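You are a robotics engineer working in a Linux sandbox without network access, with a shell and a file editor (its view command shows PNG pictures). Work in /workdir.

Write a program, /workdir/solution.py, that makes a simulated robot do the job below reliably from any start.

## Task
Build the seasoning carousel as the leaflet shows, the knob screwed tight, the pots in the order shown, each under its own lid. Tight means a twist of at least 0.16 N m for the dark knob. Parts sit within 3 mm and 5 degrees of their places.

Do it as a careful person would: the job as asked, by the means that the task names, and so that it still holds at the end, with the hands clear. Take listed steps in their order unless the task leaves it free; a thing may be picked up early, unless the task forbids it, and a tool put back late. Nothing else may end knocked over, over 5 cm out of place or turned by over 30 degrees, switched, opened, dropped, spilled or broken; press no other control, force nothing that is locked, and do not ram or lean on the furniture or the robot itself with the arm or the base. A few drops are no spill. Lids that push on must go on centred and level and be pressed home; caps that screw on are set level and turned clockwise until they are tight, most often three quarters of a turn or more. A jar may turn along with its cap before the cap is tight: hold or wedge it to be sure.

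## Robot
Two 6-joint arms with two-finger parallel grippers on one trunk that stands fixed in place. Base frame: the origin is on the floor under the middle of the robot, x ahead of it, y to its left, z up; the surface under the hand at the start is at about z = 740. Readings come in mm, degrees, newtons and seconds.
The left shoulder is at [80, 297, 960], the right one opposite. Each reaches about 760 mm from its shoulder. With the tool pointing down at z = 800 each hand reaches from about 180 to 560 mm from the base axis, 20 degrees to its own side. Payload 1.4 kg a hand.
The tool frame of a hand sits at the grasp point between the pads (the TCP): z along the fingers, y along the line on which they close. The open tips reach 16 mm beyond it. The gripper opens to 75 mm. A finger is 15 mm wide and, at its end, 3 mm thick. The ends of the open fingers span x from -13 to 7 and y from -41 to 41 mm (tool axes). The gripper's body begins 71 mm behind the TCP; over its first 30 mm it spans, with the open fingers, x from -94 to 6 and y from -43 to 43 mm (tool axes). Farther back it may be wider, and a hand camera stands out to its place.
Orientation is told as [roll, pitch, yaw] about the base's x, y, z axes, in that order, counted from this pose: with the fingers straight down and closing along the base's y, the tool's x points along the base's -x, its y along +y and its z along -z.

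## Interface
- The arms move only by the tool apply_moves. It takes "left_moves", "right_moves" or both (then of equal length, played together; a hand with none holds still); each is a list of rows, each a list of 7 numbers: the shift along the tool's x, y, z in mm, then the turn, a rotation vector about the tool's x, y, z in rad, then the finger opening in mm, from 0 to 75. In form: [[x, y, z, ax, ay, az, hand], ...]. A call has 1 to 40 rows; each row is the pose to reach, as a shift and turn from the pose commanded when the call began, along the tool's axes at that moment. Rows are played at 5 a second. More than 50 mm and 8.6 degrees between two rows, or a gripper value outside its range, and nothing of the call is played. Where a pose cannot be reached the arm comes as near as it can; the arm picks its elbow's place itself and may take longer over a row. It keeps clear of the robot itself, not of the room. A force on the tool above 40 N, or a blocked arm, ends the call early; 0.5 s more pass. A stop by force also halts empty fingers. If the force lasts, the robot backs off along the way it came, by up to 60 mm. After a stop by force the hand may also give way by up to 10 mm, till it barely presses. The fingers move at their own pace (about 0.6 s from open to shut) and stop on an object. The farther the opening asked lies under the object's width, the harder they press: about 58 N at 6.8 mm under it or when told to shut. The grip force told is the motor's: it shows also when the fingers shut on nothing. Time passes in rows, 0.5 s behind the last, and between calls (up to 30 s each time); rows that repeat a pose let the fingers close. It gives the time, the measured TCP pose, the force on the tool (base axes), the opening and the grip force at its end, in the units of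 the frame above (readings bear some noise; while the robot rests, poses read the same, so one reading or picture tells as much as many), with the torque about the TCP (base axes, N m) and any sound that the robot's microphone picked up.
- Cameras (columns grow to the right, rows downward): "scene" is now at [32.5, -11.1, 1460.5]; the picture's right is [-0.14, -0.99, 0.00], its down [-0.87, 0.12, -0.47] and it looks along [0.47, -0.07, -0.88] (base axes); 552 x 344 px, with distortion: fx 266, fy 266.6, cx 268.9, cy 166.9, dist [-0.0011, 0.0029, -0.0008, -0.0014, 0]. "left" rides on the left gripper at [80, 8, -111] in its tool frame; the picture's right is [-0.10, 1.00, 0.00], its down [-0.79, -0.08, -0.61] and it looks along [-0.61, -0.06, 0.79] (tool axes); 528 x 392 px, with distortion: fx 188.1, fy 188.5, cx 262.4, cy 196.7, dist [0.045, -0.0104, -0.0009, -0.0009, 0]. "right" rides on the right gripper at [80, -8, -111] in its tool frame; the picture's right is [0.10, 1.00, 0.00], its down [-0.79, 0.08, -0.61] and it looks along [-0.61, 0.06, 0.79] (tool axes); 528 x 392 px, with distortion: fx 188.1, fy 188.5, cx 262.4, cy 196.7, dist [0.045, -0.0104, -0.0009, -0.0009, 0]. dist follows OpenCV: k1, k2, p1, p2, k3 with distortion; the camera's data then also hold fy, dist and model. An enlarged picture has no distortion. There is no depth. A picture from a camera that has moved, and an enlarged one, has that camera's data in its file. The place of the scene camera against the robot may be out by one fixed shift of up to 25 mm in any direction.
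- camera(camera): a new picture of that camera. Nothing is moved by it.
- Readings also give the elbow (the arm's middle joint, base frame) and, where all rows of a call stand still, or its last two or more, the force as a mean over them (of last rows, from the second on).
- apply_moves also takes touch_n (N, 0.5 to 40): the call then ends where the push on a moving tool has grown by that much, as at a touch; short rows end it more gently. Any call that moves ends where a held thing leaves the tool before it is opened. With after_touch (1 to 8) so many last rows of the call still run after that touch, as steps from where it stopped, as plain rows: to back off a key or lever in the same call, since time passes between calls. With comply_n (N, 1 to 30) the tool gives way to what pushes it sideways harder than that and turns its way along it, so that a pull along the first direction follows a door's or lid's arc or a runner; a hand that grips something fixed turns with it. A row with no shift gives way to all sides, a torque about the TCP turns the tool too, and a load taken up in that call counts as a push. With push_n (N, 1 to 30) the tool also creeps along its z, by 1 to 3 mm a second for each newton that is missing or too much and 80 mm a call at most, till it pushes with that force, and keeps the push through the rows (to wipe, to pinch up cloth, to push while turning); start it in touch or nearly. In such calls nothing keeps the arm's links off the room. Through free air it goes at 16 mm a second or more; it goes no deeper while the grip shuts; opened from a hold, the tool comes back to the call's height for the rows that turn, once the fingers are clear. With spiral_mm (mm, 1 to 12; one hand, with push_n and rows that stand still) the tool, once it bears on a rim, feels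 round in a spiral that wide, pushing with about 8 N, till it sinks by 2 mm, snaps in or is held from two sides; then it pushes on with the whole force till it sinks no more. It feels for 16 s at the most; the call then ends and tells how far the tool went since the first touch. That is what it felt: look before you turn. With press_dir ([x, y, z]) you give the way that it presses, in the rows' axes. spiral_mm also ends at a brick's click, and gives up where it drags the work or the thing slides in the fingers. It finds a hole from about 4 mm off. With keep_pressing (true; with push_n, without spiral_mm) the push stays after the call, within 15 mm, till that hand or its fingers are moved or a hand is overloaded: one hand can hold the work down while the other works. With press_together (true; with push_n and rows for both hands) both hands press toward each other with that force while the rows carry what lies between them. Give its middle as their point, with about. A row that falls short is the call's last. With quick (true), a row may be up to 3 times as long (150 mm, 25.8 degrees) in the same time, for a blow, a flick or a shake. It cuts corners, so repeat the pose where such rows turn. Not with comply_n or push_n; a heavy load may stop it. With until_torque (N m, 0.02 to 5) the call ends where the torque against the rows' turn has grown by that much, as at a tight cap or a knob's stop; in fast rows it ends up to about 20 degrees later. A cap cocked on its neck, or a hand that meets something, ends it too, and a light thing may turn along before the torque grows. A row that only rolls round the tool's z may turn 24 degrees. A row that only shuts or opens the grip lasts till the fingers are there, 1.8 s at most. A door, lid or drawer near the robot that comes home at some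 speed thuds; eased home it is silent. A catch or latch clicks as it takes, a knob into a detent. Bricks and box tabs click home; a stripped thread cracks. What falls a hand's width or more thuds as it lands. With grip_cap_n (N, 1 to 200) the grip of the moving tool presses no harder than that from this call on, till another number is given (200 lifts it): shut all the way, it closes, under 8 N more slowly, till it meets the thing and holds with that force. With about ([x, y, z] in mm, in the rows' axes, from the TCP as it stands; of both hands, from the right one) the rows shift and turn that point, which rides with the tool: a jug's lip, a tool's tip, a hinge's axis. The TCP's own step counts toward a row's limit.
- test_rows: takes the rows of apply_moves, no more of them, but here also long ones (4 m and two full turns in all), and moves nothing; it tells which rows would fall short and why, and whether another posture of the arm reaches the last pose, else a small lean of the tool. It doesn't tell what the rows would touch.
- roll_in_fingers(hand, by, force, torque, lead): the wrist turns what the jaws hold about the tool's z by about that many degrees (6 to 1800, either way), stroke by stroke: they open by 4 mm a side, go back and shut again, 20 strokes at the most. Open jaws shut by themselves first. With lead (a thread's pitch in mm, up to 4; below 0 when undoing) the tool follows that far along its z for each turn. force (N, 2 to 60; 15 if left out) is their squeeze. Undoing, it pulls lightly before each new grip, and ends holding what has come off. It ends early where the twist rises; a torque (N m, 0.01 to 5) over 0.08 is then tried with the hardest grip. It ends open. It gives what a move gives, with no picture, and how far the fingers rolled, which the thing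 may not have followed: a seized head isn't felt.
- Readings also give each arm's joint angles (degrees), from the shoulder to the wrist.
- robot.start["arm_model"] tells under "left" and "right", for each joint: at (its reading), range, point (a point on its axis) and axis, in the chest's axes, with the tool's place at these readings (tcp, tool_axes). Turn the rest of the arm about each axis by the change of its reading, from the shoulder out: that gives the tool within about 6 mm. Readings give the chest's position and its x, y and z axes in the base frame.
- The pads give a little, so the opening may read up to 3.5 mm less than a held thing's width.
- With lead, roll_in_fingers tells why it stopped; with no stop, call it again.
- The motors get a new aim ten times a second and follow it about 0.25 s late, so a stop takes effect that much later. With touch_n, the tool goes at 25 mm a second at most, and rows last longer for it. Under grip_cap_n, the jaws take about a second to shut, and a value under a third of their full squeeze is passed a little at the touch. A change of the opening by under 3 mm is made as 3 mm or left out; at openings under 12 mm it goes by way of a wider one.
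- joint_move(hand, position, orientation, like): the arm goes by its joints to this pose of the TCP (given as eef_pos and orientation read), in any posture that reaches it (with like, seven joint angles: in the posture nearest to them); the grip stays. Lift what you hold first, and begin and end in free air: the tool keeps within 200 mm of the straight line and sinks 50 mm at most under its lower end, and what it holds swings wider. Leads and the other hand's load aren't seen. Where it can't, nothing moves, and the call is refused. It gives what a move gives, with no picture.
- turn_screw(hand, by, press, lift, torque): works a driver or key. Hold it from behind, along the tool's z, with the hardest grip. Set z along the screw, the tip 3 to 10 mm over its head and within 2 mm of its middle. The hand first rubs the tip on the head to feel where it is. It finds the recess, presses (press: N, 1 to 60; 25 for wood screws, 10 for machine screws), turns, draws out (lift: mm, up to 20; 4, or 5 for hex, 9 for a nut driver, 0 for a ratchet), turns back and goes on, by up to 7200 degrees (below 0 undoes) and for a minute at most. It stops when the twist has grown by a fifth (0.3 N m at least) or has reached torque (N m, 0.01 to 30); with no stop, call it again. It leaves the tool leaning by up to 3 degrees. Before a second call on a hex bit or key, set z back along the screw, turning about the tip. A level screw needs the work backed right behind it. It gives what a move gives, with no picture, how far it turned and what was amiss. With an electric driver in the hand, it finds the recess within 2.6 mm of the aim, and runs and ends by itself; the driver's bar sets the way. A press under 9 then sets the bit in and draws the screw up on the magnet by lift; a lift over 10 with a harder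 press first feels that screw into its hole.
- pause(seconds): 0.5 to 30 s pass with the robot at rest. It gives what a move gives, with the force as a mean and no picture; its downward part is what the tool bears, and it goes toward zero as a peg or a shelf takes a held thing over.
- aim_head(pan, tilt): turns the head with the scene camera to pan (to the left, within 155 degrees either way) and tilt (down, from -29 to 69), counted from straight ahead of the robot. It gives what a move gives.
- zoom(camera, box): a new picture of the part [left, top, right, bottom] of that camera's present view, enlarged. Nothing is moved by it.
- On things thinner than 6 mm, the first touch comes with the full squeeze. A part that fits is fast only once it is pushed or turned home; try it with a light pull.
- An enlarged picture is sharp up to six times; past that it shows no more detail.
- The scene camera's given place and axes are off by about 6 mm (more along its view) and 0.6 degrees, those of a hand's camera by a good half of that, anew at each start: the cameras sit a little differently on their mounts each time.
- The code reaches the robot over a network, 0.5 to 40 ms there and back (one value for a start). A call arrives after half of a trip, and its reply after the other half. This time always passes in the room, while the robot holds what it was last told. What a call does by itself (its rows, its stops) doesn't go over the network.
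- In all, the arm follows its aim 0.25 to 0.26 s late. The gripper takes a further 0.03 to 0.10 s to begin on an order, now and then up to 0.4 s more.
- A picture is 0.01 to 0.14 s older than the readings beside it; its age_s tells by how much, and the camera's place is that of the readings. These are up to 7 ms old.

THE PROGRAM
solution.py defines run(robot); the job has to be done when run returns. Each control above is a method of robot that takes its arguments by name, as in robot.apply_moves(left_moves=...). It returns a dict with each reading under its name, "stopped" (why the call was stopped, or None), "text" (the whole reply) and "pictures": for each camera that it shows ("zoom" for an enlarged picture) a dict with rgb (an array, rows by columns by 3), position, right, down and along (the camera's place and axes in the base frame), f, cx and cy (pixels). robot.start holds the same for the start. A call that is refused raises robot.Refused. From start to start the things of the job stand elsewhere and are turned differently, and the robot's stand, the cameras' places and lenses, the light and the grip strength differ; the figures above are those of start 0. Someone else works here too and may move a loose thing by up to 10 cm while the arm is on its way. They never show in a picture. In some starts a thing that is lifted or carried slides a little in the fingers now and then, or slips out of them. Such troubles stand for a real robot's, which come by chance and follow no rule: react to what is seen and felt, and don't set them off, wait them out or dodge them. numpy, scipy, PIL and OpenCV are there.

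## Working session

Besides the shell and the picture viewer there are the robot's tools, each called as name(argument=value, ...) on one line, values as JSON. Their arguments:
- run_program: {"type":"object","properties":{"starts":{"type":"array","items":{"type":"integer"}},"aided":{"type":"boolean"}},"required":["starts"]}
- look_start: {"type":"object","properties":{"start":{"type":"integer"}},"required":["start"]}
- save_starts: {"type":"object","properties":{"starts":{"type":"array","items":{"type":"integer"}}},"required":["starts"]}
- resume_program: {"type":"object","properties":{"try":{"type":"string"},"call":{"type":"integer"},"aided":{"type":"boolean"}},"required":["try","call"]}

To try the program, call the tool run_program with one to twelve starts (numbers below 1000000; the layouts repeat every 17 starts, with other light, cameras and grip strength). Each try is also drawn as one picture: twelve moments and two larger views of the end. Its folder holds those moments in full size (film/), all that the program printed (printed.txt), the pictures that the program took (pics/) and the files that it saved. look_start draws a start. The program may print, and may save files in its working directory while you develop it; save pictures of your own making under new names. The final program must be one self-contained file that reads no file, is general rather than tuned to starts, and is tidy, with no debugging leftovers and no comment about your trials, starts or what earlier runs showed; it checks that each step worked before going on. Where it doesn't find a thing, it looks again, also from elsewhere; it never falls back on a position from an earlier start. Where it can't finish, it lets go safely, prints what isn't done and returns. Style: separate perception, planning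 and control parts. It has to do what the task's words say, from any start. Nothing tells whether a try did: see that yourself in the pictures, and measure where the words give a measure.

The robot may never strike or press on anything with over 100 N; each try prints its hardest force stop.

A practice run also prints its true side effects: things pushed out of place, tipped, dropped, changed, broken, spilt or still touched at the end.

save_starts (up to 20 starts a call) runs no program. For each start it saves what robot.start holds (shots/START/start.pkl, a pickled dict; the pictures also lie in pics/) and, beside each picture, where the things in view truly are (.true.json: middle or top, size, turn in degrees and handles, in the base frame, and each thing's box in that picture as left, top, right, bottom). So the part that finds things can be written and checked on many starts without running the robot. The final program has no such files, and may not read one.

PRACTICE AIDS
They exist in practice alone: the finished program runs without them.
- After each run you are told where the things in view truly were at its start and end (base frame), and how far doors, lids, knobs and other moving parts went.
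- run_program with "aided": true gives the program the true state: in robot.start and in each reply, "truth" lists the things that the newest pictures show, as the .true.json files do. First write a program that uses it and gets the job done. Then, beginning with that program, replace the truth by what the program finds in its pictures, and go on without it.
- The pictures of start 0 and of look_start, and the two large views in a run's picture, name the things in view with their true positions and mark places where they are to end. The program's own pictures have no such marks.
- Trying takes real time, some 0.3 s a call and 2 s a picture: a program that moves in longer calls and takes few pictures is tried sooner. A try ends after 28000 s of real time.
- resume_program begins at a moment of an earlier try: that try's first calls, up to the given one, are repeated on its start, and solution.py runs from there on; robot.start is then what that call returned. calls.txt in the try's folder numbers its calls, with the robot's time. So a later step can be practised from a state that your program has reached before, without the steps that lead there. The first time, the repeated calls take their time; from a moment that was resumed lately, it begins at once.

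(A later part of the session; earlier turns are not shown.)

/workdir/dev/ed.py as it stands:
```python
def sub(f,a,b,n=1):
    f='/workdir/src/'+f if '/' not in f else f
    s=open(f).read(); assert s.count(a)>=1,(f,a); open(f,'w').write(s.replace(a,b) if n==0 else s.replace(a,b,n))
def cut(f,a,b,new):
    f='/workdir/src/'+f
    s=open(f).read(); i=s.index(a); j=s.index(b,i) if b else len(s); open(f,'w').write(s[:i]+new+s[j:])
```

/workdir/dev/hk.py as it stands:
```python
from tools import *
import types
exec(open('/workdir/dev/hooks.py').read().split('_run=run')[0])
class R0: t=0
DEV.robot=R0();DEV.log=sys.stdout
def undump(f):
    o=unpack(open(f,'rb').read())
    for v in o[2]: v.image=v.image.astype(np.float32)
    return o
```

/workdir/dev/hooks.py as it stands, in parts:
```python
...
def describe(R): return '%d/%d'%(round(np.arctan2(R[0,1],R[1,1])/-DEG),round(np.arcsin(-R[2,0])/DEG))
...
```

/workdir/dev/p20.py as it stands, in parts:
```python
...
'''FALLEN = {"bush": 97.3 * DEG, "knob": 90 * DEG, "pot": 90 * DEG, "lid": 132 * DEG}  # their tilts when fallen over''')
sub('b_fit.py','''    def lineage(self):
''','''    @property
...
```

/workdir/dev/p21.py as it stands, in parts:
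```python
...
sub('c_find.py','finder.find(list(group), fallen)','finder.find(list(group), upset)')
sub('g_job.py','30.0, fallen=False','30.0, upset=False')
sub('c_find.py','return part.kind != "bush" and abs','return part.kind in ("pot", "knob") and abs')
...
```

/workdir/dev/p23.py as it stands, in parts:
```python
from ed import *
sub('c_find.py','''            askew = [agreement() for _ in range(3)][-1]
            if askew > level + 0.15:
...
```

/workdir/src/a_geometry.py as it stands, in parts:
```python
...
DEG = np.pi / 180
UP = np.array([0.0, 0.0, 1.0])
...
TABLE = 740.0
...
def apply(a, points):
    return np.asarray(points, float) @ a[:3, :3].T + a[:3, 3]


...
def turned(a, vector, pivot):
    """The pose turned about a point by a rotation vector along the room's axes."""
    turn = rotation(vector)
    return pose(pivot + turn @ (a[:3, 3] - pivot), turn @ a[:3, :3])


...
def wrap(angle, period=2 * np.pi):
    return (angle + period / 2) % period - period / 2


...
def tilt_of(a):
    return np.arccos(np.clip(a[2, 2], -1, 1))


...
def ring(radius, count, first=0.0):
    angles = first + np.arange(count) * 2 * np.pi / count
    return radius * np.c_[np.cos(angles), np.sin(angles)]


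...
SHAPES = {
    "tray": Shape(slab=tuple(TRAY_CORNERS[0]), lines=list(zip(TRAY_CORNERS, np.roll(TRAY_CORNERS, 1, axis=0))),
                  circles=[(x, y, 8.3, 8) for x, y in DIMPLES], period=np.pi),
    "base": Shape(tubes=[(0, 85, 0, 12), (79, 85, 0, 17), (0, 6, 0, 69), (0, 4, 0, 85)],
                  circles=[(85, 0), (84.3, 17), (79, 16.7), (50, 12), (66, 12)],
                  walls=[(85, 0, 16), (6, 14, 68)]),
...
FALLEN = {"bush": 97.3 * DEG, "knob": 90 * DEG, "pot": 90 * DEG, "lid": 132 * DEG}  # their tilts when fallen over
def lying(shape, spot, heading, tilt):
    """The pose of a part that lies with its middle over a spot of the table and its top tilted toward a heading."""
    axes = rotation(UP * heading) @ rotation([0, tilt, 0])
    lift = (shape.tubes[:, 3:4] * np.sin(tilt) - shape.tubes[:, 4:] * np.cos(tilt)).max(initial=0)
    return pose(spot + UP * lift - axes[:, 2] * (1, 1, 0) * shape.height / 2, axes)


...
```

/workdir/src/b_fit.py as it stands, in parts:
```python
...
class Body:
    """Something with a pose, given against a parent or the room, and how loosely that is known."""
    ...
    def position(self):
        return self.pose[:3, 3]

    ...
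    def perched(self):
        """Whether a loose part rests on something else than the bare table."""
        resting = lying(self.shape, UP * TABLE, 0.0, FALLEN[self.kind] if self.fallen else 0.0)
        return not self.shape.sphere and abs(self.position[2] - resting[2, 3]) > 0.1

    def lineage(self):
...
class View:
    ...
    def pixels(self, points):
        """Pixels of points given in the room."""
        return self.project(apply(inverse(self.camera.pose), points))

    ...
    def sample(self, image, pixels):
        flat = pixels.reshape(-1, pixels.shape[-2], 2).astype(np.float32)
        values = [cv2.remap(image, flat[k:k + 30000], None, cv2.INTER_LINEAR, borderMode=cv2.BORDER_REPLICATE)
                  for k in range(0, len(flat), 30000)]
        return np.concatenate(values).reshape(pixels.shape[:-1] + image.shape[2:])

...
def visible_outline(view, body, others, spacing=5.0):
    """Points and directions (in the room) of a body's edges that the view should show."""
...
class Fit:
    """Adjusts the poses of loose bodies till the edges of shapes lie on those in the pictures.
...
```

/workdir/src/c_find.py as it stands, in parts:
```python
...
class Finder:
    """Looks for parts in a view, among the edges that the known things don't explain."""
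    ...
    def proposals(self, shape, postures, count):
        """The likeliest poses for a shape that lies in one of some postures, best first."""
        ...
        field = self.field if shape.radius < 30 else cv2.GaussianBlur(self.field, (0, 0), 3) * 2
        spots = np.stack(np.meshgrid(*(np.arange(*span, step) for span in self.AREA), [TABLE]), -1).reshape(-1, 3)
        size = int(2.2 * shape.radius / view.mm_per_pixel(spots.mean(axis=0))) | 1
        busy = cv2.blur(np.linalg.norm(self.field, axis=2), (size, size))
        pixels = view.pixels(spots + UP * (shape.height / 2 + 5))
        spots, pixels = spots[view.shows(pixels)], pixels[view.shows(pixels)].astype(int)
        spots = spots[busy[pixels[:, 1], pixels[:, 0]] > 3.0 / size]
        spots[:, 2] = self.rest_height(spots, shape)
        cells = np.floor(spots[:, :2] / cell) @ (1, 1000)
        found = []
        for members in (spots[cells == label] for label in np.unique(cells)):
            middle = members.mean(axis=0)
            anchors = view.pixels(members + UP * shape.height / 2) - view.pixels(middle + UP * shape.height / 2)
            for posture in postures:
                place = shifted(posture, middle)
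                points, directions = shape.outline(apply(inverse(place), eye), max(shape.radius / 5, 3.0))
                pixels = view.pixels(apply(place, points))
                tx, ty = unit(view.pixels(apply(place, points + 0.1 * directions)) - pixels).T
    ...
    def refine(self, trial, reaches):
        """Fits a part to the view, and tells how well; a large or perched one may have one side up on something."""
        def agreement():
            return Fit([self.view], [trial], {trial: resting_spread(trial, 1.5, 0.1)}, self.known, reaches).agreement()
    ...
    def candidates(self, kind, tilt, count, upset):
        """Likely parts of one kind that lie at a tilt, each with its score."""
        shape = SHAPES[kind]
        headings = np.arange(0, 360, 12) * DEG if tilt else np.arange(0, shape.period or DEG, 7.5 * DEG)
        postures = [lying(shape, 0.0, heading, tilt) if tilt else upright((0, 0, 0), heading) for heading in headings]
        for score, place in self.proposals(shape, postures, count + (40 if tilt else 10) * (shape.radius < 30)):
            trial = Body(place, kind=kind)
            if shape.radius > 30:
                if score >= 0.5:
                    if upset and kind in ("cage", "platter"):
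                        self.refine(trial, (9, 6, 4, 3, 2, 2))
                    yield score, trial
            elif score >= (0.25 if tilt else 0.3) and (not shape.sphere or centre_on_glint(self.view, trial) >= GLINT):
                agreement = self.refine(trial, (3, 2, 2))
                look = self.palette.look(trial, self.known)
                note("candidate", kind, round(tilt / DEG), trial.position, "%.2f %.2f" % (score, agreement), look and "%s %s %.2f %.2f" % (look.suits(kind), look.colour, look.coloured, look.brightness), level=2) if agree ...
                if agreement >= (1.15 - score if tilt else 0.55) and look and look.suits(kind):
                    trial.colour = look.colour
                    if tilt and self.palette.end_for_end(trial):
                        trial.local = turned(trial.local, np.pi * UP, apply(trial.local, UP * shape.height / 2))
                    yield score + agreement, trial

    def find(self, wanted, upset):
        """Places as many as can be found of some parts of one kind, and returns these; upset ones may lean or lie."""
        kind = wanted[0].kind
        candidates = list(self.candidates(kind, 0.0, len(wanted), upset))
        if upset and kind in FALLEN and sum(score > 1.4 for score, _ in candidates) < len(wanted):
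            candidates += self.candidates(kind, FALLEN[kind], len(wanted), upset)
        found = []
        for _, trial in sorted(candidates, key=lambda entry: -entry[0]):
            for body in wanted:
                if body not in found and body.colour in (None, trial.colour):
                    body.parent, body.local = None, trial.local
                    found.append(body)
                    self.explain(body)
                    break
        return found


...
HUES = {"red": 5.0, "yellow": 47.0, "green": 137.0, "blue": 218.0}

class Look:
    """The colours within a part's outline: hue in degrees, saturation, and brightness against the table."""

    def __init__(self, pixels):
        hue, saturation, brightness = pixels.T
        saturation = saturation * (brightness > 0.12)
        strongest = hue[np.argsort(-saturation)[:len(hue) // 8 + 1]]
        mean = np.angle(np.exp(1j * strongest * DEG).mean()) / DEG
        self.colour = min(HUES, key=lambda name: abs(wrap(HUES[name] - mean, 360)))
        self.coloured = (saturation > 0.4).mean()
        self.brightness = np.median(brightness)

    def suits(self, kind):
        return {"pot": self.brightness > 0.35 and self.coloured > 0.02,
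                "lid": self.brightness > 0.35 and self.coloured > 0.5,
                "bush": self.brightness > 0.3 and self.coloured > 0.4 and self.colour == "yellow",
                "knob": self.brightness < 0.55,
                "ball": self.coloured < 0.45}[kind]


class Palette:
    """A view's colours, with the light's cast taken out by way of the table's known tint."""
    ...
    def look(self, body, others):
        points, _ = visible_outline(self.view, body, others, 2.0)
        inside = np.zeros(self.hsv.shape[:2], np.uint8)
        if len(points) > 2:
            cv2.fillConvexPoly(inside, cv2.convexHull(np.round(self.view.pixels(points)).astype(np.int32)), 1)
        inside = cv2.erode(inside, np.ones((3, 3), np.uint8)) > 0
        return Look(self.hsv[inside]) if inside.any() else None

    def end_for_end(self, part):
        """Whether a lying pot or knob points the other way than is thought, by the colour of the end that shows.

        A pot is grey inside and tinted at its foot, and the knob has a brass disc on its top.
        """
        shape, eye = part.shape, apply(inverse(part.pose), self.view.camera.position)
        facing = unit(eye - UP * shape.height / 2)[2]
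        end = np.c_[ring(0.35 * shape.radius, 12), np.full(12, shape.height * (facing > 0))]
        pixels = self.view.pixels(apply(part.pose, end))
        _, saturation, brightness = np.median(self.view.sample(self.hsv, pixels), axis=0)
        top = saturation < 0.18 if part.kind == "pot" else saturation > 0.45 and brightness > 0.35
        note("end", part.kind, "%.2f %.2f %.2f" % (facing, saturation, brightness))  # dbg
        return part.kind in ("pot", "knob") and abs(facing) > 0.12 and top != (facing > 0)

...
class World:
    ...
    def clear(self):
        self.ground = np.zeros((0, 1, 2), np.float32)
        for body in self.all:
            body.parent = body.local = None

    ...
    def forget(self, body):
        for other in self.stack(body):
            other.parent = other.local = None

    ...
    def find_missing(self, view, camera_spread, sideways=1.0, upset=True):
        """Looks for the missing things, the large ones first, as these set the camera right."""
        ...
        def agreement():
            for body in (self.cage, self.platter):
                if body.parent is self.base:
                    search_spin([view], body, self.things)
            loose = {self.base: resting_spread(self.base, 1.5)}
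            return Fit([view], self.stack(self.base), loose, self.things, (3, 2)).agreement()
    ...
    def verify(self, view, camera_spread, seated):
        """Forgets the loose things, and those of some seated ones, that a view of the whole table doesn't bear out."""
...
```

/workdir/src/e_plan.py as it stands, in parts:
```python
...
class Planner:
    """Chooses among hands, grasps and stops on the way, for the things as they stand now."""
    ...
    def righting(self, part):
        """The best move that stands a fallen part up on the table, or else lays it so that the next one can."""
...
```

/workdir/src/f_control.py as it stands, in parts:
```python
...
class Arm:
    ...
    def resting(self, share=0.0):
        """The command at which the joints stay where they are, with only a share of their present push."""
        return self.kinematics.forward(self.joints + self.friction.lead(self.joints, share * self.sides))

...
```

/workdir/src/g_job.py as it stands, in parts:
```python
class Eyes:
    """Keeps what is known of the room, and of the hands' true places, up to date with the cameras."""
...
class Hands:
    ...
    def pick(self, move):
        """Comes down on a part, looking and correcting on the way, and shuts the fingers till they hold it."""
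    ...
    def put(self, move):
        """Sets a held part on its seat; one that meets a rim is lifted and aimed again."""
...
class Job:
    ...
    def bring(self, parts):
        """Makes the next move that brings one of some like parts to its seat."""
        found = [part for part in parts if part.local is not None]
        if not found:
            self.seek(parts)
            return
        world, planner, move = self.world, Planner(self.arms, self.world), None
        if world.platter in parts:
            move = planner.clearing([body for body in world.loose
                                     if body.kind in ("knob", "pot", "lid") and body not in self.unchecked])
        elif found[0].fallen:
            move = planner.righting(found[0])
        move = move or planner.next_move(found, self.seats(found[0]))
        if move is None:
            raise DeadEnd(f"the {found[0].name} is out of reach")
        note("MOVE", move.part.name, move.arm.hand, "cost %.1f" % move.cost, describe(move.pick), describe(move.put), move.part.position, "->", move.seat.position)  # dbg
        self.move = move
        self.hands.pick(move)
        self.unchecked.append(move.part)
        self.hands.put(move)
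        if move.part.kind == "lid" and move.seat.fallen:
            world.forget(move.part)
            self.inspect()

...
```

View /workdir/pics/a.png

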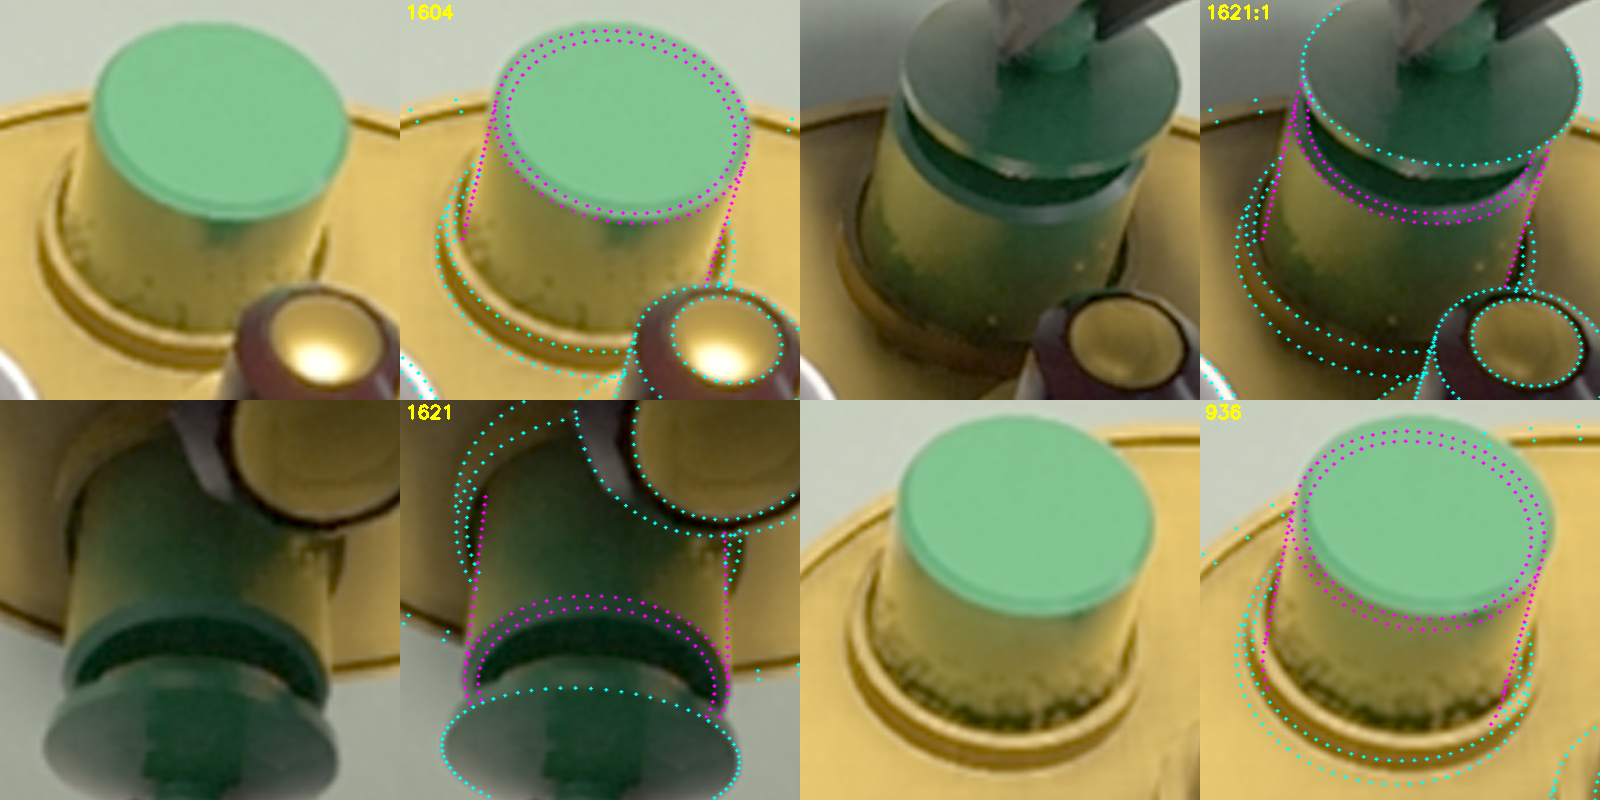

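```bash
cd /workdir && grep -E 'MOVE|INJECTED|TROUBLE|survey|SOUND|verify green| end |candidate pot' runs/048_start23/log.txt | cut -c1-170 | awk '{n=($1=="#")?$2:$1} n>480 && n<710'; for s in 17 18 19 25; do echo == $s; grep -v '^#' runs/048_start$s/log.txt | grep -E 'INJECTED|TROUBLE|missing \[.+\]' | grep -v 'left the tool' | cut -c1-120; done
```

```text
 587  945.1 MOVE green pot right cost 0.1 50/21 20/21 [ 321.4  -101.85  740.  ] -> [ 566.75 -152.75  777.48]
 600  962.0 INJECTED green pot row 8 of 15 [504.1, -146.0, 882.9]
 601  962.7 TROUBLE the right arm was stopped (the held thing left the tool)
#   615  970.7 candidate pot 90 [ 415.2  -110.43  762.4 ] 0.78 0.74 True green 0.56 0.85
 615  970.7 end pot 0.43 0.19 0.19
#   615  970.7 candidate pot 90 [380.77 -85.22 762.4 ] 0.77 0.74 True green 0.56 0.85
 615  970.7 end pot -0.43 0.17 0.20
 615  970.7 survey, lost ['green pot'] missing []
 615  970.7 MOVE green pot left cost 5.5 -37/18 -90/18 [381.01 -85.09 762.4 ] -> [327.4  36.  762.4]
 635 1026.9 MOVE green pot right cost 2.3 90/54 100/-36 [329.3   35.29 762.4 ] -> [ 342.4 -180.   740. ]
 656 1062.8 MOVE green pot right cost 0.1 40/24 10/24 [ 339.37 -182.78  740.  ] -> [ 568.15 -153.7   777.11]
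 677 1084.8 MOVE red pot right cost 0.0 -40/18 0/18 [ 256.13 -585.51  740.  ] -> [ 564.99 -246.4   777.16]
 707 1119.7 MOVE blue pot right cost 0.0 -70/15 0/15 [ 285.99 -465.94  740.  ] -> [ 475.02 -150.23  777.04]
== 17
  48   88.2 INJECTED bush row 4 of 16 [619.3, 253.5, 877.7]
 132  204.1 INJECTED cage row 9 of 15 [547.5, 61.7, 888.6]
 288  411.8 INJECTED ball 2 row 8 of 15 [558.8, 153.9, 823.1]
 339  472.0 TROUBLE the ball 7 isn't where it was
 393  532.7 INJECTED platter row 7 of 17 [631.9, -48.3, 926.6]
 467  612.1 INJECTED knob row 11 of 19 [520.2, 158.5, 868.9]
 538  680.2 TROUBLE the knob doesn't go in
 540  686.8 INJECTED knob row 7 of 12 [518.7, 203.3, 821.7]
 567  744.2 INJECTED knob row 21 of 35 [376.0, -16.3, 842.5]
 798 1193.4 INJECTED green pot row 8 of 24 [431.7, -151.7, 889.2]
 911 1359.0 INJECTED blue pot row 10 of 24 [438.8, -131.6, 882.1]
 940 1390.2 INJECTED blue pot row 12 of 20 [456.2, 51.7, 919.7]
1039 1495.1 INJECTED green lid row 6 of 17 [394.2, 28.8, 894.4]
1096 1563.9 INJECTED red lid row 5 of 16 [380.2, 62.3, 900.2]
1187 1674.8 INJECTED yellow lid row 9 of 17 [453.1, -96.4, 878.1]
== 18
  82  118.7 TROUBLE the cage isn't where it was
 105  143.3 INJECTED cage row 7 of 17 [583.0, 129.6, 886.1]
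 272  368.2 INJECTED ball 7 row 5 of 15 [464.1, 40.5, 867.2]
 327  447.7 TROUBLE the left camera doesn't show what it should
 423  556.8 INJECTED knob row 6 of 14 [523.2, 102.0, 876.6]
 449  605.3 INJECTED knob row 24 of 33 [357.8, 51.1, 832.5]
 733 1084.7 INJECTED yellow pot row 9 of 18 [439.1, -183.7, 843.1]
 866 1252.7 INJECTED blue lid row 8 of 15 [466.7, -19.0, 907.7]
 893 1298.4 INJECTED blue lid row 6 of 21 [431.8, -93.6, 872.2]
 908 1307.8 survey, lost ['blue lid'] missing ['blue lid']
 990 1453.5 INJECTED yellow lid row 11 of 16 [450.5, -56.1, 889.1]
1027 1484.8 TROUBLE the right camera doesn't show what it should
1065 1518.3 TROUBLE the fingers missed the yellow lid
1090 1545.6 INJECTED yellow lid row 9 of 11 [461.2, -49.0, 877.3]
1138 1594.3 TROUBLE the fingers missed the yellow lid
1221 1717.9 INJECTED yellow lid row 9 of 14 [449.9, -30.2, 889.8]
1284 1810.4 INJECTED yellow lid row 7 of 14 [436.4, -106.3, 882.7]
1312 1838.4 INJECTED yellow lid row 8 of 12 [464.1, -51.4, 887.0]
== 19
  48   91.4 INJECTED bush row 11 of 13 [555.9, -52.1, 899.7]
  76  145.5 INJECTED bush row 11 of 27 [446.6, 87.4, 871.0]
 263  400.0 TROUBLE the ball 7 isn't where it was
 299  444.2 INJECTED ball 3 row 6 of 12 [593.1, -4.2, 854.3]
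 380  566.6 INJECTED ball 5 row 14 of 21 [607.7, -23.9, 868.3]
 670 1059.0 INJECTED green pot row 7 of 23 [667.4, -329.9, 868.2]
 845 1264.6 INJECTED red lid row 8 of 15 [559.1, -127.5, 879.4]
 900 1328.9 INJECTED blue lid row 15 of 18 [508.6, -7.1, 876.7]
 944 1372.1 TROUBLE the fingers missed the blue lid
 998 1485.4 INJECTED blue lid row 6 of 19 [356.8, 4.5, 844.5]
1024 1514.2 INJECTED blue lid row 8 of 12 [508.6, -12.8, 901.7]
1066 1552.6 TROUBLE the fingers missed the blue lid
1118 1617.3 INJECTED yellow lid row 17 of 19 [505.4, -94.1, 875.4]
1162 1659.4 TROUBLE the fingers missed the yellow lid
== 25
  87  122.9 INJECTED cage row 6 of 16 [636.5, 77.0, 897.3]
 204  254.2 INJECTED ball 3 row 6 of 10 [455.1, -21.5, 824.8]
 305  400.3 TROUBLE the ball 6 isn't where it was
 585  865.1 INJECTED green pot row 15 of 17 [543.5, 43.6, 855.1]
 649  942.9 INJECTED blue pot row 21 of 28 [418.9, 10.0, 853.7]
 704 1009.8 INJECTED yellow pot row 4 of 10 [415.0, -17.5, 859.1]
 772 1083.2 INJECTED green lid row 16 of 24 [532.9, -13.4, 923.5]
 824 1145.3 INJECTED red lid row 9 of 16 [540.3, -93.8, 895.7]
 851 1176.3 INJECTED red lid row 6 of 13 [534.3, -79.0, 896.5]
 908 1239.1 INJECTED blue lid row 6 of 22 [594.7, -243.6, 879.2]
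```

```bash
cd /workdir && OMP_NUM_THREADS=1 python dev/t84.py -q 048:20:423:knob 048:21:172:ball_5 048:21:172:ball_6 048:23:1456:green_lid
```

```text
048:20:423:knob missing [] [576.91 -18.88 740.  ] tilt 0 agr 0.97 2s
048:21:172:ball_5 missing [] [787.86 134.18 740.  ] tilt 0 agr 0.57 2s
048:21:172:ball_6 missing [] [547.25 505.52 740.  ] tilt 0 agr 0.67 1s
048:23:1456:green_lid missing ['green lid'] False 15s
```

View /workdir/pics/a.png

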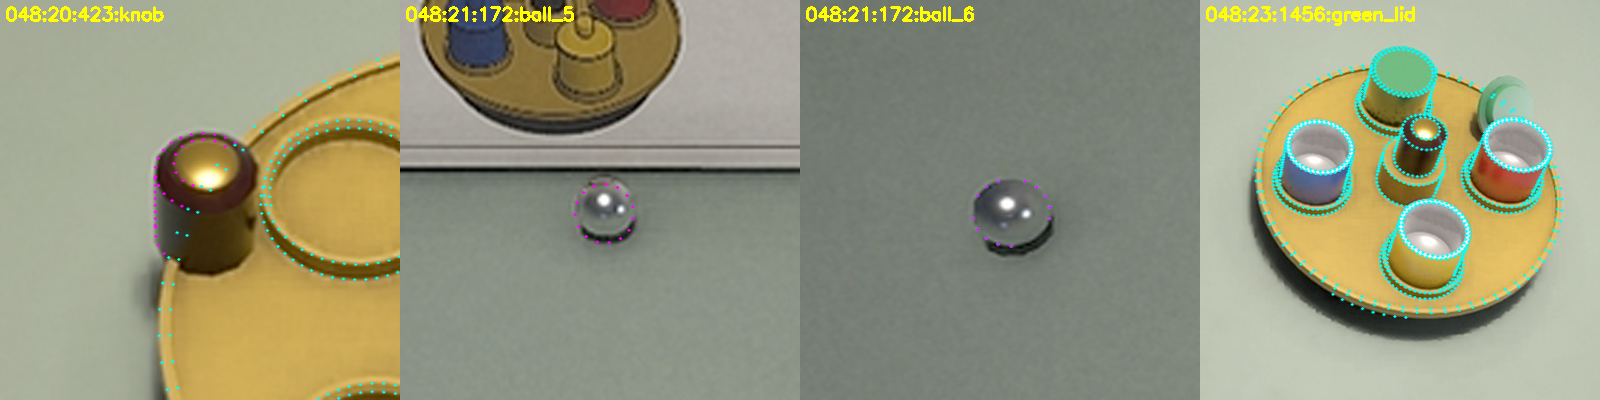

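```bash
cd /workdir && grep -h ' end ' runs/04[1-8]_*/log.txt | awk '{print $4,$5,$6,$7}' | sort | head -70 | column -c 200; cat > dev/t87.py <<'EOF'
# end colours of upright pots / knob in surveys
from hk import *
note=lambda *a,**k:0
rows={}
for run in sorted(glob.glob('/workdir/runs/04[068]_*')):
    fs=[f for f in sorted(glob.glob(run+'/o_*s.jpg'))]
    ds=[run+'/d_%s.bin'%f[-9:-5] for f in fs]
    import os
    ds=[d for d in ds if os.path.exists(d)]
    n=0
    for d in ds[::7]:
        job,arm,views,loose=undump(d)
        if arm is not None: continue
        v=views[0];w=job.world;pal=Palette(v);n+=1
        for part in [*w.pots.values(),w.knob]:
            if part.local is None or part.fallen: continue
            if part.kind=='pot' and w.lids[part.colour].parent: continue
            if Fit([v],[part],{part:np.full(6,.3e-1)},w.things,(2,)).agreement()<.55: continue
            shape=part.shape
            end = np.c_[ring(0.35 * shape.radius, 12), np.full(12, shape.height)]
            h,s,b=np.median(v.sample(pal.hsv,v.pixels(apply(part.pose,end))),axis=0)
            rows.setdefault(part.name,[]).append((s,b,d[-22:]))
        if n>=2: break
for k,r in rows.items():
    a=np.array([x[:2] for x in r]);print(k,len(r),'sat',np.percentile(a[:,0],[0,5,50,95,100]),'bri',np.percentile(a[:,1],[0,5,50,95,100]),max(r),min(r))
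EOF
ls runs/048_start20/o_* | head -8; cat dev/hk.py
```

```text
runs/048_start20/o_0014s.jpg
runs/048_start20/o_0018.jpg
runs/048_start20/o_0021.jpg
runs/048_start20/o_0024.jpg
runs/048_start20/o_0029.jpg
runs/048_start20/o_0032.jpg
runs/048_start20/o_0035.jpg
runs/048_start20/o_0039.jpg
from tools import *
import types
exec(open('/workdir/dev/hooks.py').read().split('_run=run')[0])
class R0: t=0
DEV.robot=R0();DEV.log=sys.stdout
def undump(f):
    o=unpack(open(f,'rb').read())
    for v in o[2]: v.image=v.image.astype(np.float32)
    return obash: column: command not found
```

```bash
cd /workdir && grep -h ' end ' runs/04[1-8]_*/log.txt | awk '{print $4,$5,$6,$7}' | sort | paste - - - -; cd dev; time OMP_NUM_THREADS=1 python t87.py
```

```text
bush -0.07 0.47 0.77	bush -0.18 0.62 0.39	bush -0.28 0.78 0.28	bush -0.58 0.70 0.24
bush -0.58 0.76 0.28	bush -0.64 0.66 0.16	bush -0.64 0.72 0.20	bush -0.73 0.82 0.19
bush -0.74 0.76 0.64	bush -0.76 0.79 0.61	bush -0.79 0.76 0.56	bush 0.10 0.65 0.57
bush 0.41 0.74 0.16	bush 0.47 0.72 0.45	knob -0.15 0.17 0.57	knob -0.19 0.17 0.21
knob -0.35 0.58 0.20	knob -0.36 0.53 0.36	knob -0.37 0.59 0.20	knob -0.43 0.61 0.31
knob -0.43 0.65 0.32	knob -0.59 0.71 0.67	knob -0.65 0.22 0.14	knob 0.14 0.24 0.79
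knob 0.30 0.66 0.69	knob 0.34 0.64 0.68	knob 0.35 0.65 0.54	knob 0.42 0.67 0.60
knob 0.43 0.68 0.68	knob 0.59 0.73 0.68	knob 0.65 0.21 0.13	lid -0.05 0.54 1.15
lid -0.37 0.46 0.88	lid -0.38 0.62 0.35	lid -0.48 0.68 1.28	lid -0.55 0.51 0.90
lid -0.66 0.55 0.66	lid -0.68 0.68 0.73	lid -0.85 0.88 1.15	lid -0.89 0.86 1.22
lid -0.89 0.87 1.17	lid -0.97 0.73 0.93	lid -0.98 0.57 0.73	pot -0.03 0.35 0.70
pot -0.20 0.12 0.34	pot -0.21 0.26 0.88	pot -0.26 0.06 1.08	pot -0.29 0.25 0.73
pot -0.37 0.14 0.23	pot -0.43 0.17 0.20	pot -0.45 0.25 0.53	pot -0.50 0.13 0.33
pot -0.52 0.59 0.61	pot -0.55 0.53 0.65	pot -0.56 0.49 0.57	pot -0.61 0.45 0.59
pot -0.63 0.42 0.54	pot -0.73 0.49 0.58	pot -0.74 0.50 0.57	pot 0.02 0.36 0.68
pot 0.02 0.37 0.69	pot 0.21 0.13 0.33	pot 0.22 0.26 0.88	pot 0.27 0.06 1.05
pot 0.30 0.25 0.73	pot 0.37 0.13 0.22	pot 0.43 0.19 0.19	pot 0.44 0.24 0.53
pot 0.51 0.14 0.30	pot 0.55 0.53 0.65	pot 0.56 0.49 0.57	pot 0.61 0.45 0.59
pot 0.63 0.42 0.54	pot 0.73 0.49 0.58	pot 0.74 0.50 0.57	
red pot 31 sat [0.05 0.05 0.06 0.08 0.08] bri [0.62 0.64 0.66 0.89 0.97] (np.float32(0.07834195), np.float32(0.6519505), '46_start149/d_0014.bin') (np.float32(0.048126947), np.float32(0.6377368), '048_start20/d_0394.bin')
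yellow pot 31 sat [0.05 0.05 0.06 0.08 0.08] bri [0.63 0.64 0.7  0.91 0.95] (np.float32(0.081208974), np.float32(0.7023469), '46_start146/d_0014.bin') (np.float32(0.05153521), np.float32(0.6417727), '46_start150/d_0344.bin')
green pot 31 sat [0.04 0.05 0.06 0.08 0.08] bri [0.62 0.63 0.71 0.99 1.01] (np.float32(0.080781884), np.float32(0.8557892), '048_start23/d_0142.bin') (np.float32(0.04427232), np.float32(0.62253714), '048_start20/d_0394.bin')
blue pot 31 sat [0.05 0.05 0.06 0.07 0.08] bri [0.61 0.61 0.7  0.94 0.98] (np.float32(0.08371329), np.float32(0.6567098), '46_start146/d_0014.bin') (np.float32(0.04615006), np.float32(0.60627556), '048_start20/d_0394.bin')
knob 32 sat [0.68 0.69 0.73 0.75 0.76] bri [0.48 0.51 0.66 0.93 1.09] (np.float32(0.7603702), np.float32(0.91428727), '46_start152/d_0014.bin') (np.float32(0.6798668), np.float32(0.715171), '46_start146/d_0014.bin')
real	0m5.070s
user	0m4.490s
sys	0m0.452s
```

```bash
cd /workdir && cat > dev/p24.py <<'EOF'
from ed import *
sub('c_find.py','''                    if tilt and self.palette.end_for_end(trial):
                        trial.local = turned(trial.local, np.pi * UP, apply(trial.local, UP * shape.height / 2))
''','''                    if upset and self.palette.end_for_end(trial):
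                        trial.local = trial.local @ turned(np.eye(4), (0, np.pi, 0), UP * shape.height / 2)
''')
sub('c_find.py','''Whether a lying pot or knob points''','''Whether a pot or knob points''')
sub('c_find.py','''        top = saturation < 0.18 if part.kind == "pot" else saturation > 0.45 and brightness > 0.35
''','''        top = saturation < 0.21 or brightness < 0.38 if part.kind == "pot" else saturation > 0.45 and brightness > 0.42
''')
sub('c_find.py','''            for body in wanted:
                if body not in found and body.colour in (None, trial.colour):
''','''            room = min((np.linalg.norm(trial.position - body.position) for body in self.known), default=np.inf)
            for body in wanted:
                if body not in found and body.colour in (None, trial.colour) and room > 8:
''')
sub('b_fit.py','''        resting = lying(self.shape, UP * TABLE, 0.0, FALLEN[self.kind] if self.fallen else 0.0)
        return not self.shape.sphere and abs(self.position[2] - resting[2, 3]) > 0.1
''','''        tilt = min((0.0, FALLEN.get(self.kind, 0.0), np.pi), key=lambda angle: abs(angle - tilt_of(self.pose)))
        return not self.shape.sphere and abs(self.position[2] - lying(self.shape, UP * TABLE, 0.0, tilt)[2, 3]) > 0.1
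''')
sub('g_job.py','''        self.move = move
        self.hands.pick(move)
        self.unchecked.append(move.part)
        self.hands.put(move)
        if move.part.kind == "lid" and move.seat.fallen:
''','''        self.move, was_fallen = move, move.part.fallen
        self.hands.pick(move)
        self.unchecked.append(move.part)
        self.hands.put(move)
        if was_fallen and (move.part.kind == "lid" or not move.seat.fallen):
''')
EOF
cd dev && python p24.py && cd .. && python build.py && OMP_NUM_THREADS=1 python dev/t84.py 048:20:423:knob 048:23:615:green_pot 048:23:656:green_pot 2>&1 | grep -v hole | cut -c1-150; ls runs/048_start23/o_06*s.jpg
```

```text
2534 lines
048:20:423:knob missing [] [576.91 -18.88 740.  ] tilt 0 agr 0.97 2s
048:23:615:green_pot missing [] [ 415.21 -110.48  762.4 ] tilt 90 agr 0.76 17s
048:23:656:green_pot missing [] [ 340.1  -182.94  740.  ] tilt 0 agr 0.60 0s
runs/048_start23/o_0615s.jpg
runs/048_start23/o_0618s.jpg
runs/048_start23/o_0621s.jpg
runs/048_start23/o_0639s.jpg
runs/048_start23/o_0642s.jpg
runs/048_start23/o_0659s.jpg
runs/048_start23/o_0662s.jpg
runs/048_start23/o_0668s.jpg
runs/048_start23/o_0671s.jpg
runs/048_start23/o_0677s.jpg
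runs/048_start23/o_0680s.jpg
runs/048_start23/o_0684s.jpg
runs/048_start23/o_0692s.jpg
runs/048_start23/o_0696s.jpg
```

```bash
cd /workdir && cat dev/tools.py | head -30; grep -E 'candidate knob' runs/048_start20/log.txt | tail -5
```

```text
import pickle,json,sys,time,glob,os
exec(''.join(open(f).read() for f in sorted(glob.glob('/workdir/src/*.py'))))
np.set_printoptions(precision=2,suppress=True,linewidth=200)
def cam_pose(p): return pose(p['position'],np.c_[p['right'],p['down'],p['along']])
def read_pose(r,h):
    a,b,c=np.radians(r[h+'_orientation'])
    return pose(r[h+'_eef_pos'],rotation([0,0,c])@rotation([0,b,0])@rotation([a,0,0])@TOOL_DOWN)
def load(run):
    st,log=pickle.load(open(f'runs/{run}/log.pkl','rb'))
    out=[];last=st
    for n,k,r in log:
        if 'time_s' in r: last=r
        for c,p in r['pictures'].items(): out.append((k.get('camera',c),c,p,last))
    return st,out
def draw(v,bodies,scale=1.5,gamma=0.6,spacing=2.5):
    im=(255*(v.image/255.)**gamma).astype(np.uint8)[...,::-1].copy()
    im[v.covered>0,0]=np.minimum(im[v.covered>0,0].astype(int)+50,255)
    im=cv2.resize(im,None,fx=scale,fy=scale,interpolation=cv2.INTER_CUBIC)
    for b in bodies:
        P,_=visible_outline(v,b,bodies,spacing)
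        for x,y in v.pixels(P): cv2.circle(im,(int(((x+.5)*scale-.5)*16),int(((y+.5)*scale-.5)*16)),11,(255,0,255),-1,cv2.LINE_AA,4)
    return im
def mosaic(ims,cols,out):
    h=max(i.shape[0] for i in ims);w=max(i.shape[1] for i in ims)
    ims=[np.pad(i,((0,h-i.shape[0]),(0,w-i.shape[1]),(0,0))) for i in ims]
    while len(ims)%cols: ims.append(np.zeros_like(ims[0]))
    cv2.imwrite(out,np.vstack([np.hstack(ims[i:i+cols]) for i in range(0,len(ims),cols)]))
OB2=[('bush',391.8,19.8,0),('cage',686.5,155.3,18.1),('platter',740.4,-167,-89.3),('base',555.1,-50,0),('knob',683.7,290.8,0)]+[('ball',x,y,0) for x,y in((352,83),(358,231),(457,107),(548,117),(401,229),(449,415),(481,348),(614,295))]+[('pot',x,y,0) for x,y in((600,-344),(698,-484),(340,-307),(560,-213))]+[('lid',x,y,0) for x,y in((425,-205),(546,-542),(492,-333),(447,-475))]
def map2(): return [Body(upright((x,y,740),a*DEG),kind=k,name=k) for k,x,y,a in OB2]
def survey_run(s): return glob.glob(f'/workdir/runs/01[12]_start{s}')[0].split('/')[-1]
#    14    5.2 candidate knob 0 [642.95 251.95 740.  ] 0.80 0.95 True yellow 0.42 0.19
#   423  565.9 candidate knob 0 [576.92 -18.9  740.  ] 0.68 0.97 True yellow 0.69 0.36
```

```bash
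cd /workdir && cat > dev/t88.py <<'EOF'
from hk import *
job,arm,views,loose=undump('/workdir/runs/048_start20/d_0423.bin');v=views[0];w=job.world
w.verify(v,Eyes.HEAD_SPREAD/100,set(job.unchecked))
f=Finder(v,w.things)
print(w.platter.position,[m.name for m in w.missing])
for s,p in f.proposals(SHAPES['knob'],[np.eye(4)],11):
    t=Body(p,kind='knob');a=f.refine(t,(3,2,2));l=f.palette.look(t,f.known)
    print('%.2f'%s,p[:3,3],t.position,'%.2f'%a,l and l.suits('knob'),l and '%.2f'%l.brightness, len(visible_outline(v,t,f.known)[0]),len(visible_outline(v,t,[])[0]))
EOF
cd dev; OMP_NUM_THREADS=1 python t88.py; grep -n "note" tools.py
```

```text
[ 513.13 -110.05  771.43] ['knob']
0.68 [576.5 -19.5 740. ] [576.91 -18.9  740.  ] 0.97 True 0.36 30 58
0.34 [ 834.5 -195.   740. ] [ 835.09 -195.08  740.  ] 0.33 False 0.70 49 49
0.33 [834.5 -24.  740. ] [834.82 -24.09 740.  ] 0.47 False 0.81 50 50
0.33 [ 834.5 -222.   740. ] [ 835.42 -220.94  740.  ] 0.37 False 0.71 49 49
0.28 [545. 543. 740.] [545.02 542.65 740.  ] 0.32 True 0.07 60 60
0.27 [458.   -19.5  780.43] [458.84 -21.36 780.97] 0.29 False 1.17 64 64
0.27 [539.   -19.5  777.43] [543.33 -18.53 783.44] 0.94 True 0.28 62 62
0.23 [830.    7.5 740. ] [830.16   7.56 740.  ] 0.22 False 0.84 50 50
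0.22 [531.5 571.5 740. ] [531.13 570.9  740.  ] 0.30 True 0.23 60 60
0.22 [435.5  97.5 748. ] [437.17 100.05 748.89] 0.28 False 1.12 64 64
0.21 [834.5  85.5 740. ] [834.77  85.96 740.  ] 0.27 False 1.18 49 49
38:note=lambda *a,**k:0
```

```bash
cd /workdir && cat > dev/p25.py <<'EOF'
from ed import *
sub('c_find.py','''        cells = np.floor(spots[:, :2] / cell) @ (1, 1000)
''','''        cells = np.floor(spots[:, :2] / cell) @ (2, 2000) + (spots[:, 2] > TABLE)
''')
sub('c_find.py','''                    yield score + agreement, trial
''','''                    seen, whole = (len(visible_outline(self.view, trial, others)[0]) for others in (self.known, []))
                    yield score + agreement - 0.4 * (1 - seen / max(whole, 1)), trial
''')
EOF
cd dev && python p25.py && cd .. && OMP_NUM_THREADS=1 python dev/t84.py 048:20:423:knob 048:23:615:green_pot 048:21:172:ball_6 2>&1 | cut -c1-150
cat > dev/t89.py <<'EOF'
# inverted pot: find + plan
from hk import *
job,arm,views,loose=undump('/workdir/runs/048_start23/d_%04d.bin'%int(sys.argv[1]));v=views[-1];w=job.world
p=w.pots['green'];print(p.position,v.image.shape)
w.forget(p);w.find_missing(v,Eyes.HEAD_SPREAD/100);print(p.position,tilt_of(p.pose)/DEG,p.perched,p.fallen)
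for k in range(3):
    m=Planner(job.arms,w).righting(p)
    print(m and (m.arm.hand,m.cost,describe(m.pick),describe(m.put),m.seat.position,tilt_of(m.seat.pose)/DEG))
    p.local=m.seat.pose
    if not p.fallen: break
EOF
cd dev; OMP_NUM_THREADS=1 python t89.py 733
```

```text
048:20:423:knob missing [] [546.86 -18.61 778.6 ] tilt 0 agr 0.95 1s
048:23:615:green_pot missing [] [ 415.21 -110.48  762.4 ] tilt 90 agr 0.76 17s
048:21:172:ball_6 missing ['ball 6'] False 1s
[ 568.3  -153.55  777.16] (1038, 2177, 3)Traceback (most recent call last):
  File "/workdir/dev/t89.py", line 5, in <module>
    w.forget(p);w.find_missing(v,Eyes.HEAD_SPREAD/100);print(p.position,tilt_of(p.pose)/DEG,p.perched,p.fallen)
                                                             ^^^^^^^^^^
  File "<string>", line 416, in position
TypeError: 'NoneType' object is not subscriptable
```

```bash
cd /workdir && grep -h 'verify .* pot' runs/04[678]_*/log.txt | awk '{print $4,$5,$11}' | sort | uniq -c; grep -h 'verify .* lid' runs/04[678]_*/log.txt | awk '{print $4,$5,$11}' | sort | uniq -c; ls runs/048_start23/d_06[3-7]*
```

```text
     78 blue pot blue
      4 green pot green
     65 green pot yellow
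     79 red pot red
     87 yellow pot yellow
     39 blue lid blue
     59 green lid green
     50 red lid red
     19 yellow lid yellow
runs/048_start23/d_0635.bin
runs/048_start23/d_0639.bin
runs/048_start23/d_0642.bin
runs/048_start23/d_0648.bin
runs/048_start23/d_0650.bin
runs/048_start23/d_0656.bin
runs/048_start23/d_0659.bin
runs/048_start23/d_0662.bin
runs/048_start23/d_0668.bin
runs/048_start23/d_0671.bin
runs/048_start23/d_0677.bin
```

```bash
cd /workdir && cat > dev/t90.py <<'EOF'
from hk import *
import re
rows={}
for run in sorted(glob.glob('/workdir/runs/04[678]_*')):
    calls=[int(l[:4]) for l in open(run+'/log.txt') if not l.startswith('#') and 'survey,' in l[:25]]
    for c in calls[:1]+calls[-6::2]:
        try: job,arm,views,loose=undump(run+'/d_%04d.bin'%c)
        except FileNotFoundError: continue
        if arm is not None: continue
        v=views[0];w=job.world;pal=Palette(v)
        for part in w.pots.values():
            if part.local is None or w.lids[part.colour].parent: continue
            if Fit([v],[part],{part:np.full(6,.3e-1)},w.things,(2,)).agreement()<.55: continue
            points,_=visible_outline(v,part,w.things,2.0)
            inside=np.zeros(pal.hsv.shape[:2],np.uint8);cv2.fillConvexPoly(inside,cv2.convexHull(np.round(v.pixels(points)).astype(np.int32)),1)
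            h,s,b=pal.hsv[cv2.erode(inside,np.ones((3,3),np.uint8))>0].T
            cls=np.abs(wrap(h[:,None]-np.array(list(HUES.values())),360)).argmin(1)
            ok=(s>float(sys.argv[1]))&(b>.12)
            rows.setdefault((part.colour,'on' if part.parent else 'lying' if part.fallen else 'table'),[]).append([(ok&(cls==k)).mean() for k in range(4)])
print(list(HUES))
for k,r in sorted(rows.items()):
    a=np.array(r);print(k,len(r),'min',a.min(0),'med',np.median(a,0),'max',a.max(0))
EOF
cd dev; OMP_NUM_THREADS=1 python t90.py 0.3; OMP_NUM_THREADS=1 python t90.py 0.2
```

```text
['red', 'yellow', 'green', 'blue']
('blue', 'on') 32 min [0.   0.02 0.   0.19] med [0.   0.03 0.   0.22] max [0.   0.03 0.   0.25]
('blue', 'table') 74 min [0.  0.  0.  0.1] med [0.   0.   0.   0.42] max [0.   0.   0.   0.56]
('green', 'on') 27 min [0.   0.1  0.23 0.  ] med [0.   0.15 0.26 0.  ] max [0.   0.42 0.73 0.  ]
('green', 'table') 70 min [0.   0.   0.13 0.  ] med [0.   0.   0.39 0.  ] max [0.   0.01 0.56 0.  ]
('red', 'on') 30 min [0.32 0.04 0.   0.  ] med [0.34 0.06 0.   0.  ] max [0.37 0.08 0.   0.  ]
('red', 'table') 74 min [0.16 0.   0.   0.  ] med [0.45 0.   0.   0.  ] max [0.55 0.01 0.   0.  ]
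('yellow', 'on') 39 min [0.   0.37 0.   0.  ] med [0.   0.39 0.   0.  ] max [0.  0.7 0.  0. ]
('yellow', 'table') 74 min [0.  0.3 0.  0. ] med [0.   0.41 0.   0.  ] max [0.   0.56 0.   0.  ]
['red', 'yellow', 'green', 'blue']
('blue', 'on') 32 min [0.   0.03 0.   0.23] med [0.   0.04 0.   0.26] max [0.   0.05 0.   0.29]
('blue', 'table') 74 min [0.   0.   0.   0.16] med [0.   0.   0.   0.45] max [0.   0.   0.02 0.58]
('green', 'on') 27 min [0.   0.1  0.24 0.  ] med [0.   0.15 0.26 0.  ] max [0.   0.42 0.73 0.  ]
('green', 'table') 70 min [0.   0.   0.26 0.  ] med [0.   0.   0.42 0.  ] max [0.   0.01 0.57 0.  ]
('red', 'on') 30 min [0.33 0.04 0.   0.  ] med [0.34 0.06 0.   0.  ] max [0.38 0.08 0.   0.  ]
('red', 'table') 74 min [0.18 0.   0.   0.  ] med [0.46 0.01 0.   0.  ] max [0.55 0.06 0.   0.  ]
('yellow', 'on') 39 min [0.   0.37 0.   0.  ] med [0.   0.39 0.   0.  ] max [0.   0.72 0.   0.  ]
('yellow', 'table') 74 min [0.   0.31 0.   0.  ] med [0.   0.42 0.   0.  ] max [0.   0.57 0.   0.  ]
```

```bash
cd /workdir && cat > dev/p26.py <<'EOF'
from ed import *
cut('c_find.py','class Look:','    def suits','''class Look:
    """The colours within a part's outline: hue in degrees, saturation, and brightness against the table.

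    Yellow counts for less than the other hues, since shiny parts mirror the gold platter.
    """

    def __init__(self, pixels):
        hue, saturation, brightness = pixels.T
        saturation = saturation * (brightness > 0.12)
        nearest = np.abs(wrap(hue[:, None] - list(HUES.values()), 360)).argmin(axis=1)
        counts = np.bincount(nearest[saturation > 0.3], minlength=len(HUES))
        self.colour = max(zip(counts * [0.35 if name == "yellow" else 1 for name in HUES], HUES))[1]
        self.coloured = (saturation > 0.4).mean()
        self.brightness = np.median(brightness)

''')
EOF
cd dev && python p26.py && OMP_NUM_THREADS=1 python t89.py 733
cat > t91.py <<'EOF'
# first surveys: same as in the run?
from hk import *
runs=sorted(sum([glob.glob('/workdir/runs/%s_*'%r) for r in sys.argv[3:]],[]))[int(sys.argv[1])::int(sys.argv[2])]
for run in runs:
    fs=sorted(glob.glob(run+'/d_*.bin'))
    if not fs or int(fs[0][-8:-4])>20: continue
    job,arm,views,loose=undump(fs[0]);v=views[0];w=job.world
    then={b.name:b.position.copy() for b in w.things};balls=[p for n,p in then.items() if 'ball' in n]
    t=time.process_time();w.clear();w.find_missing(v,Eyes.HEAD_SPREAD/100,30.0,upset=False);out=[]
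    for b in w.all:
        if b.local is None: out.append(b.name+' MISSING'+'(then too)'*(b.name not in then));continue
        d=min(np.linalg.norm(b.position-p) for p in (balls if b.kind=='ball' else [then.get(b.name,0)]))
        if d>2.5: out.append('%s %.0f'%(b.name,d))
    pal=Palette(v);low=[]
    print(run[-12:],'%.0fs'%(time.process_time()-t),out or '',flush=True)
EOF
(OMP_NUM_THREADS=1 python t91.py 0 2 034 035 036 037 038 039 046 047 > /tmp/a0.txt 2>&1 &) ; OMP_NUM_THREADS=1 timeout 400 python t91.py 1 2 034 035 036 037 038 039 046 047 >/tmp/a1.txt 2>&1; sleep 8; cat /tmp/a0.txt /tmp/a1.txt
```

```text
[ 568.3  -153.55  777.16] (1038, 2177, 3)
[ 566.28 -152.26  820.62] 178.37265246894188 True True
('left', np.float64(8.074738001479158), '-50/68', '-120/-24', array([316.9 ,  -3.19, 762.4 ]), np.float64(90.0))
('left', np.float64(2.3467886881854163), '60/-33', '-60/57', array([ 342.4, -180. ,  740. ]), np.float64(0.0))
/034_start49 16s 
/034_start56 16s 
/034_start65 17s ['ball 8 MISSING(then too)']
035_start109 17s 
/035_start66 17s 
/035_start69 18s 
039_start101 16s ['ball 8 MISSING']
039_start116 17s 
/039_start68 20s 
/039_start71 17s 
/039_start73 24s 
/039_start86 24s 
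046_start132 19s 
046_start145 20s 
046_start147 22s 
046_start149 23s 
046_start151 23s 
046_start153 29s ['ball 8 4']
/047_start18 19s 
/047_start20 17s 
/034_start55 18s 
/034_start57 17s 
/034_start92 17s 
/035_start63 16s 
/035_start67 16s 
/035_start82 17s 
039_start100 17s 
039_start114 18s 
039_start126 17s 
/039_start70 16s 
/039_start72 21s 
/039_start74 22s 
046_start130 21s 
046_start144 19s 
046_start146 23s 
046_start148 25s 
046_start150 22s 
046_start152 24s ['ball 8 MISSING(then too)']
/047_start17 19s 
/047_start19 19s 
```

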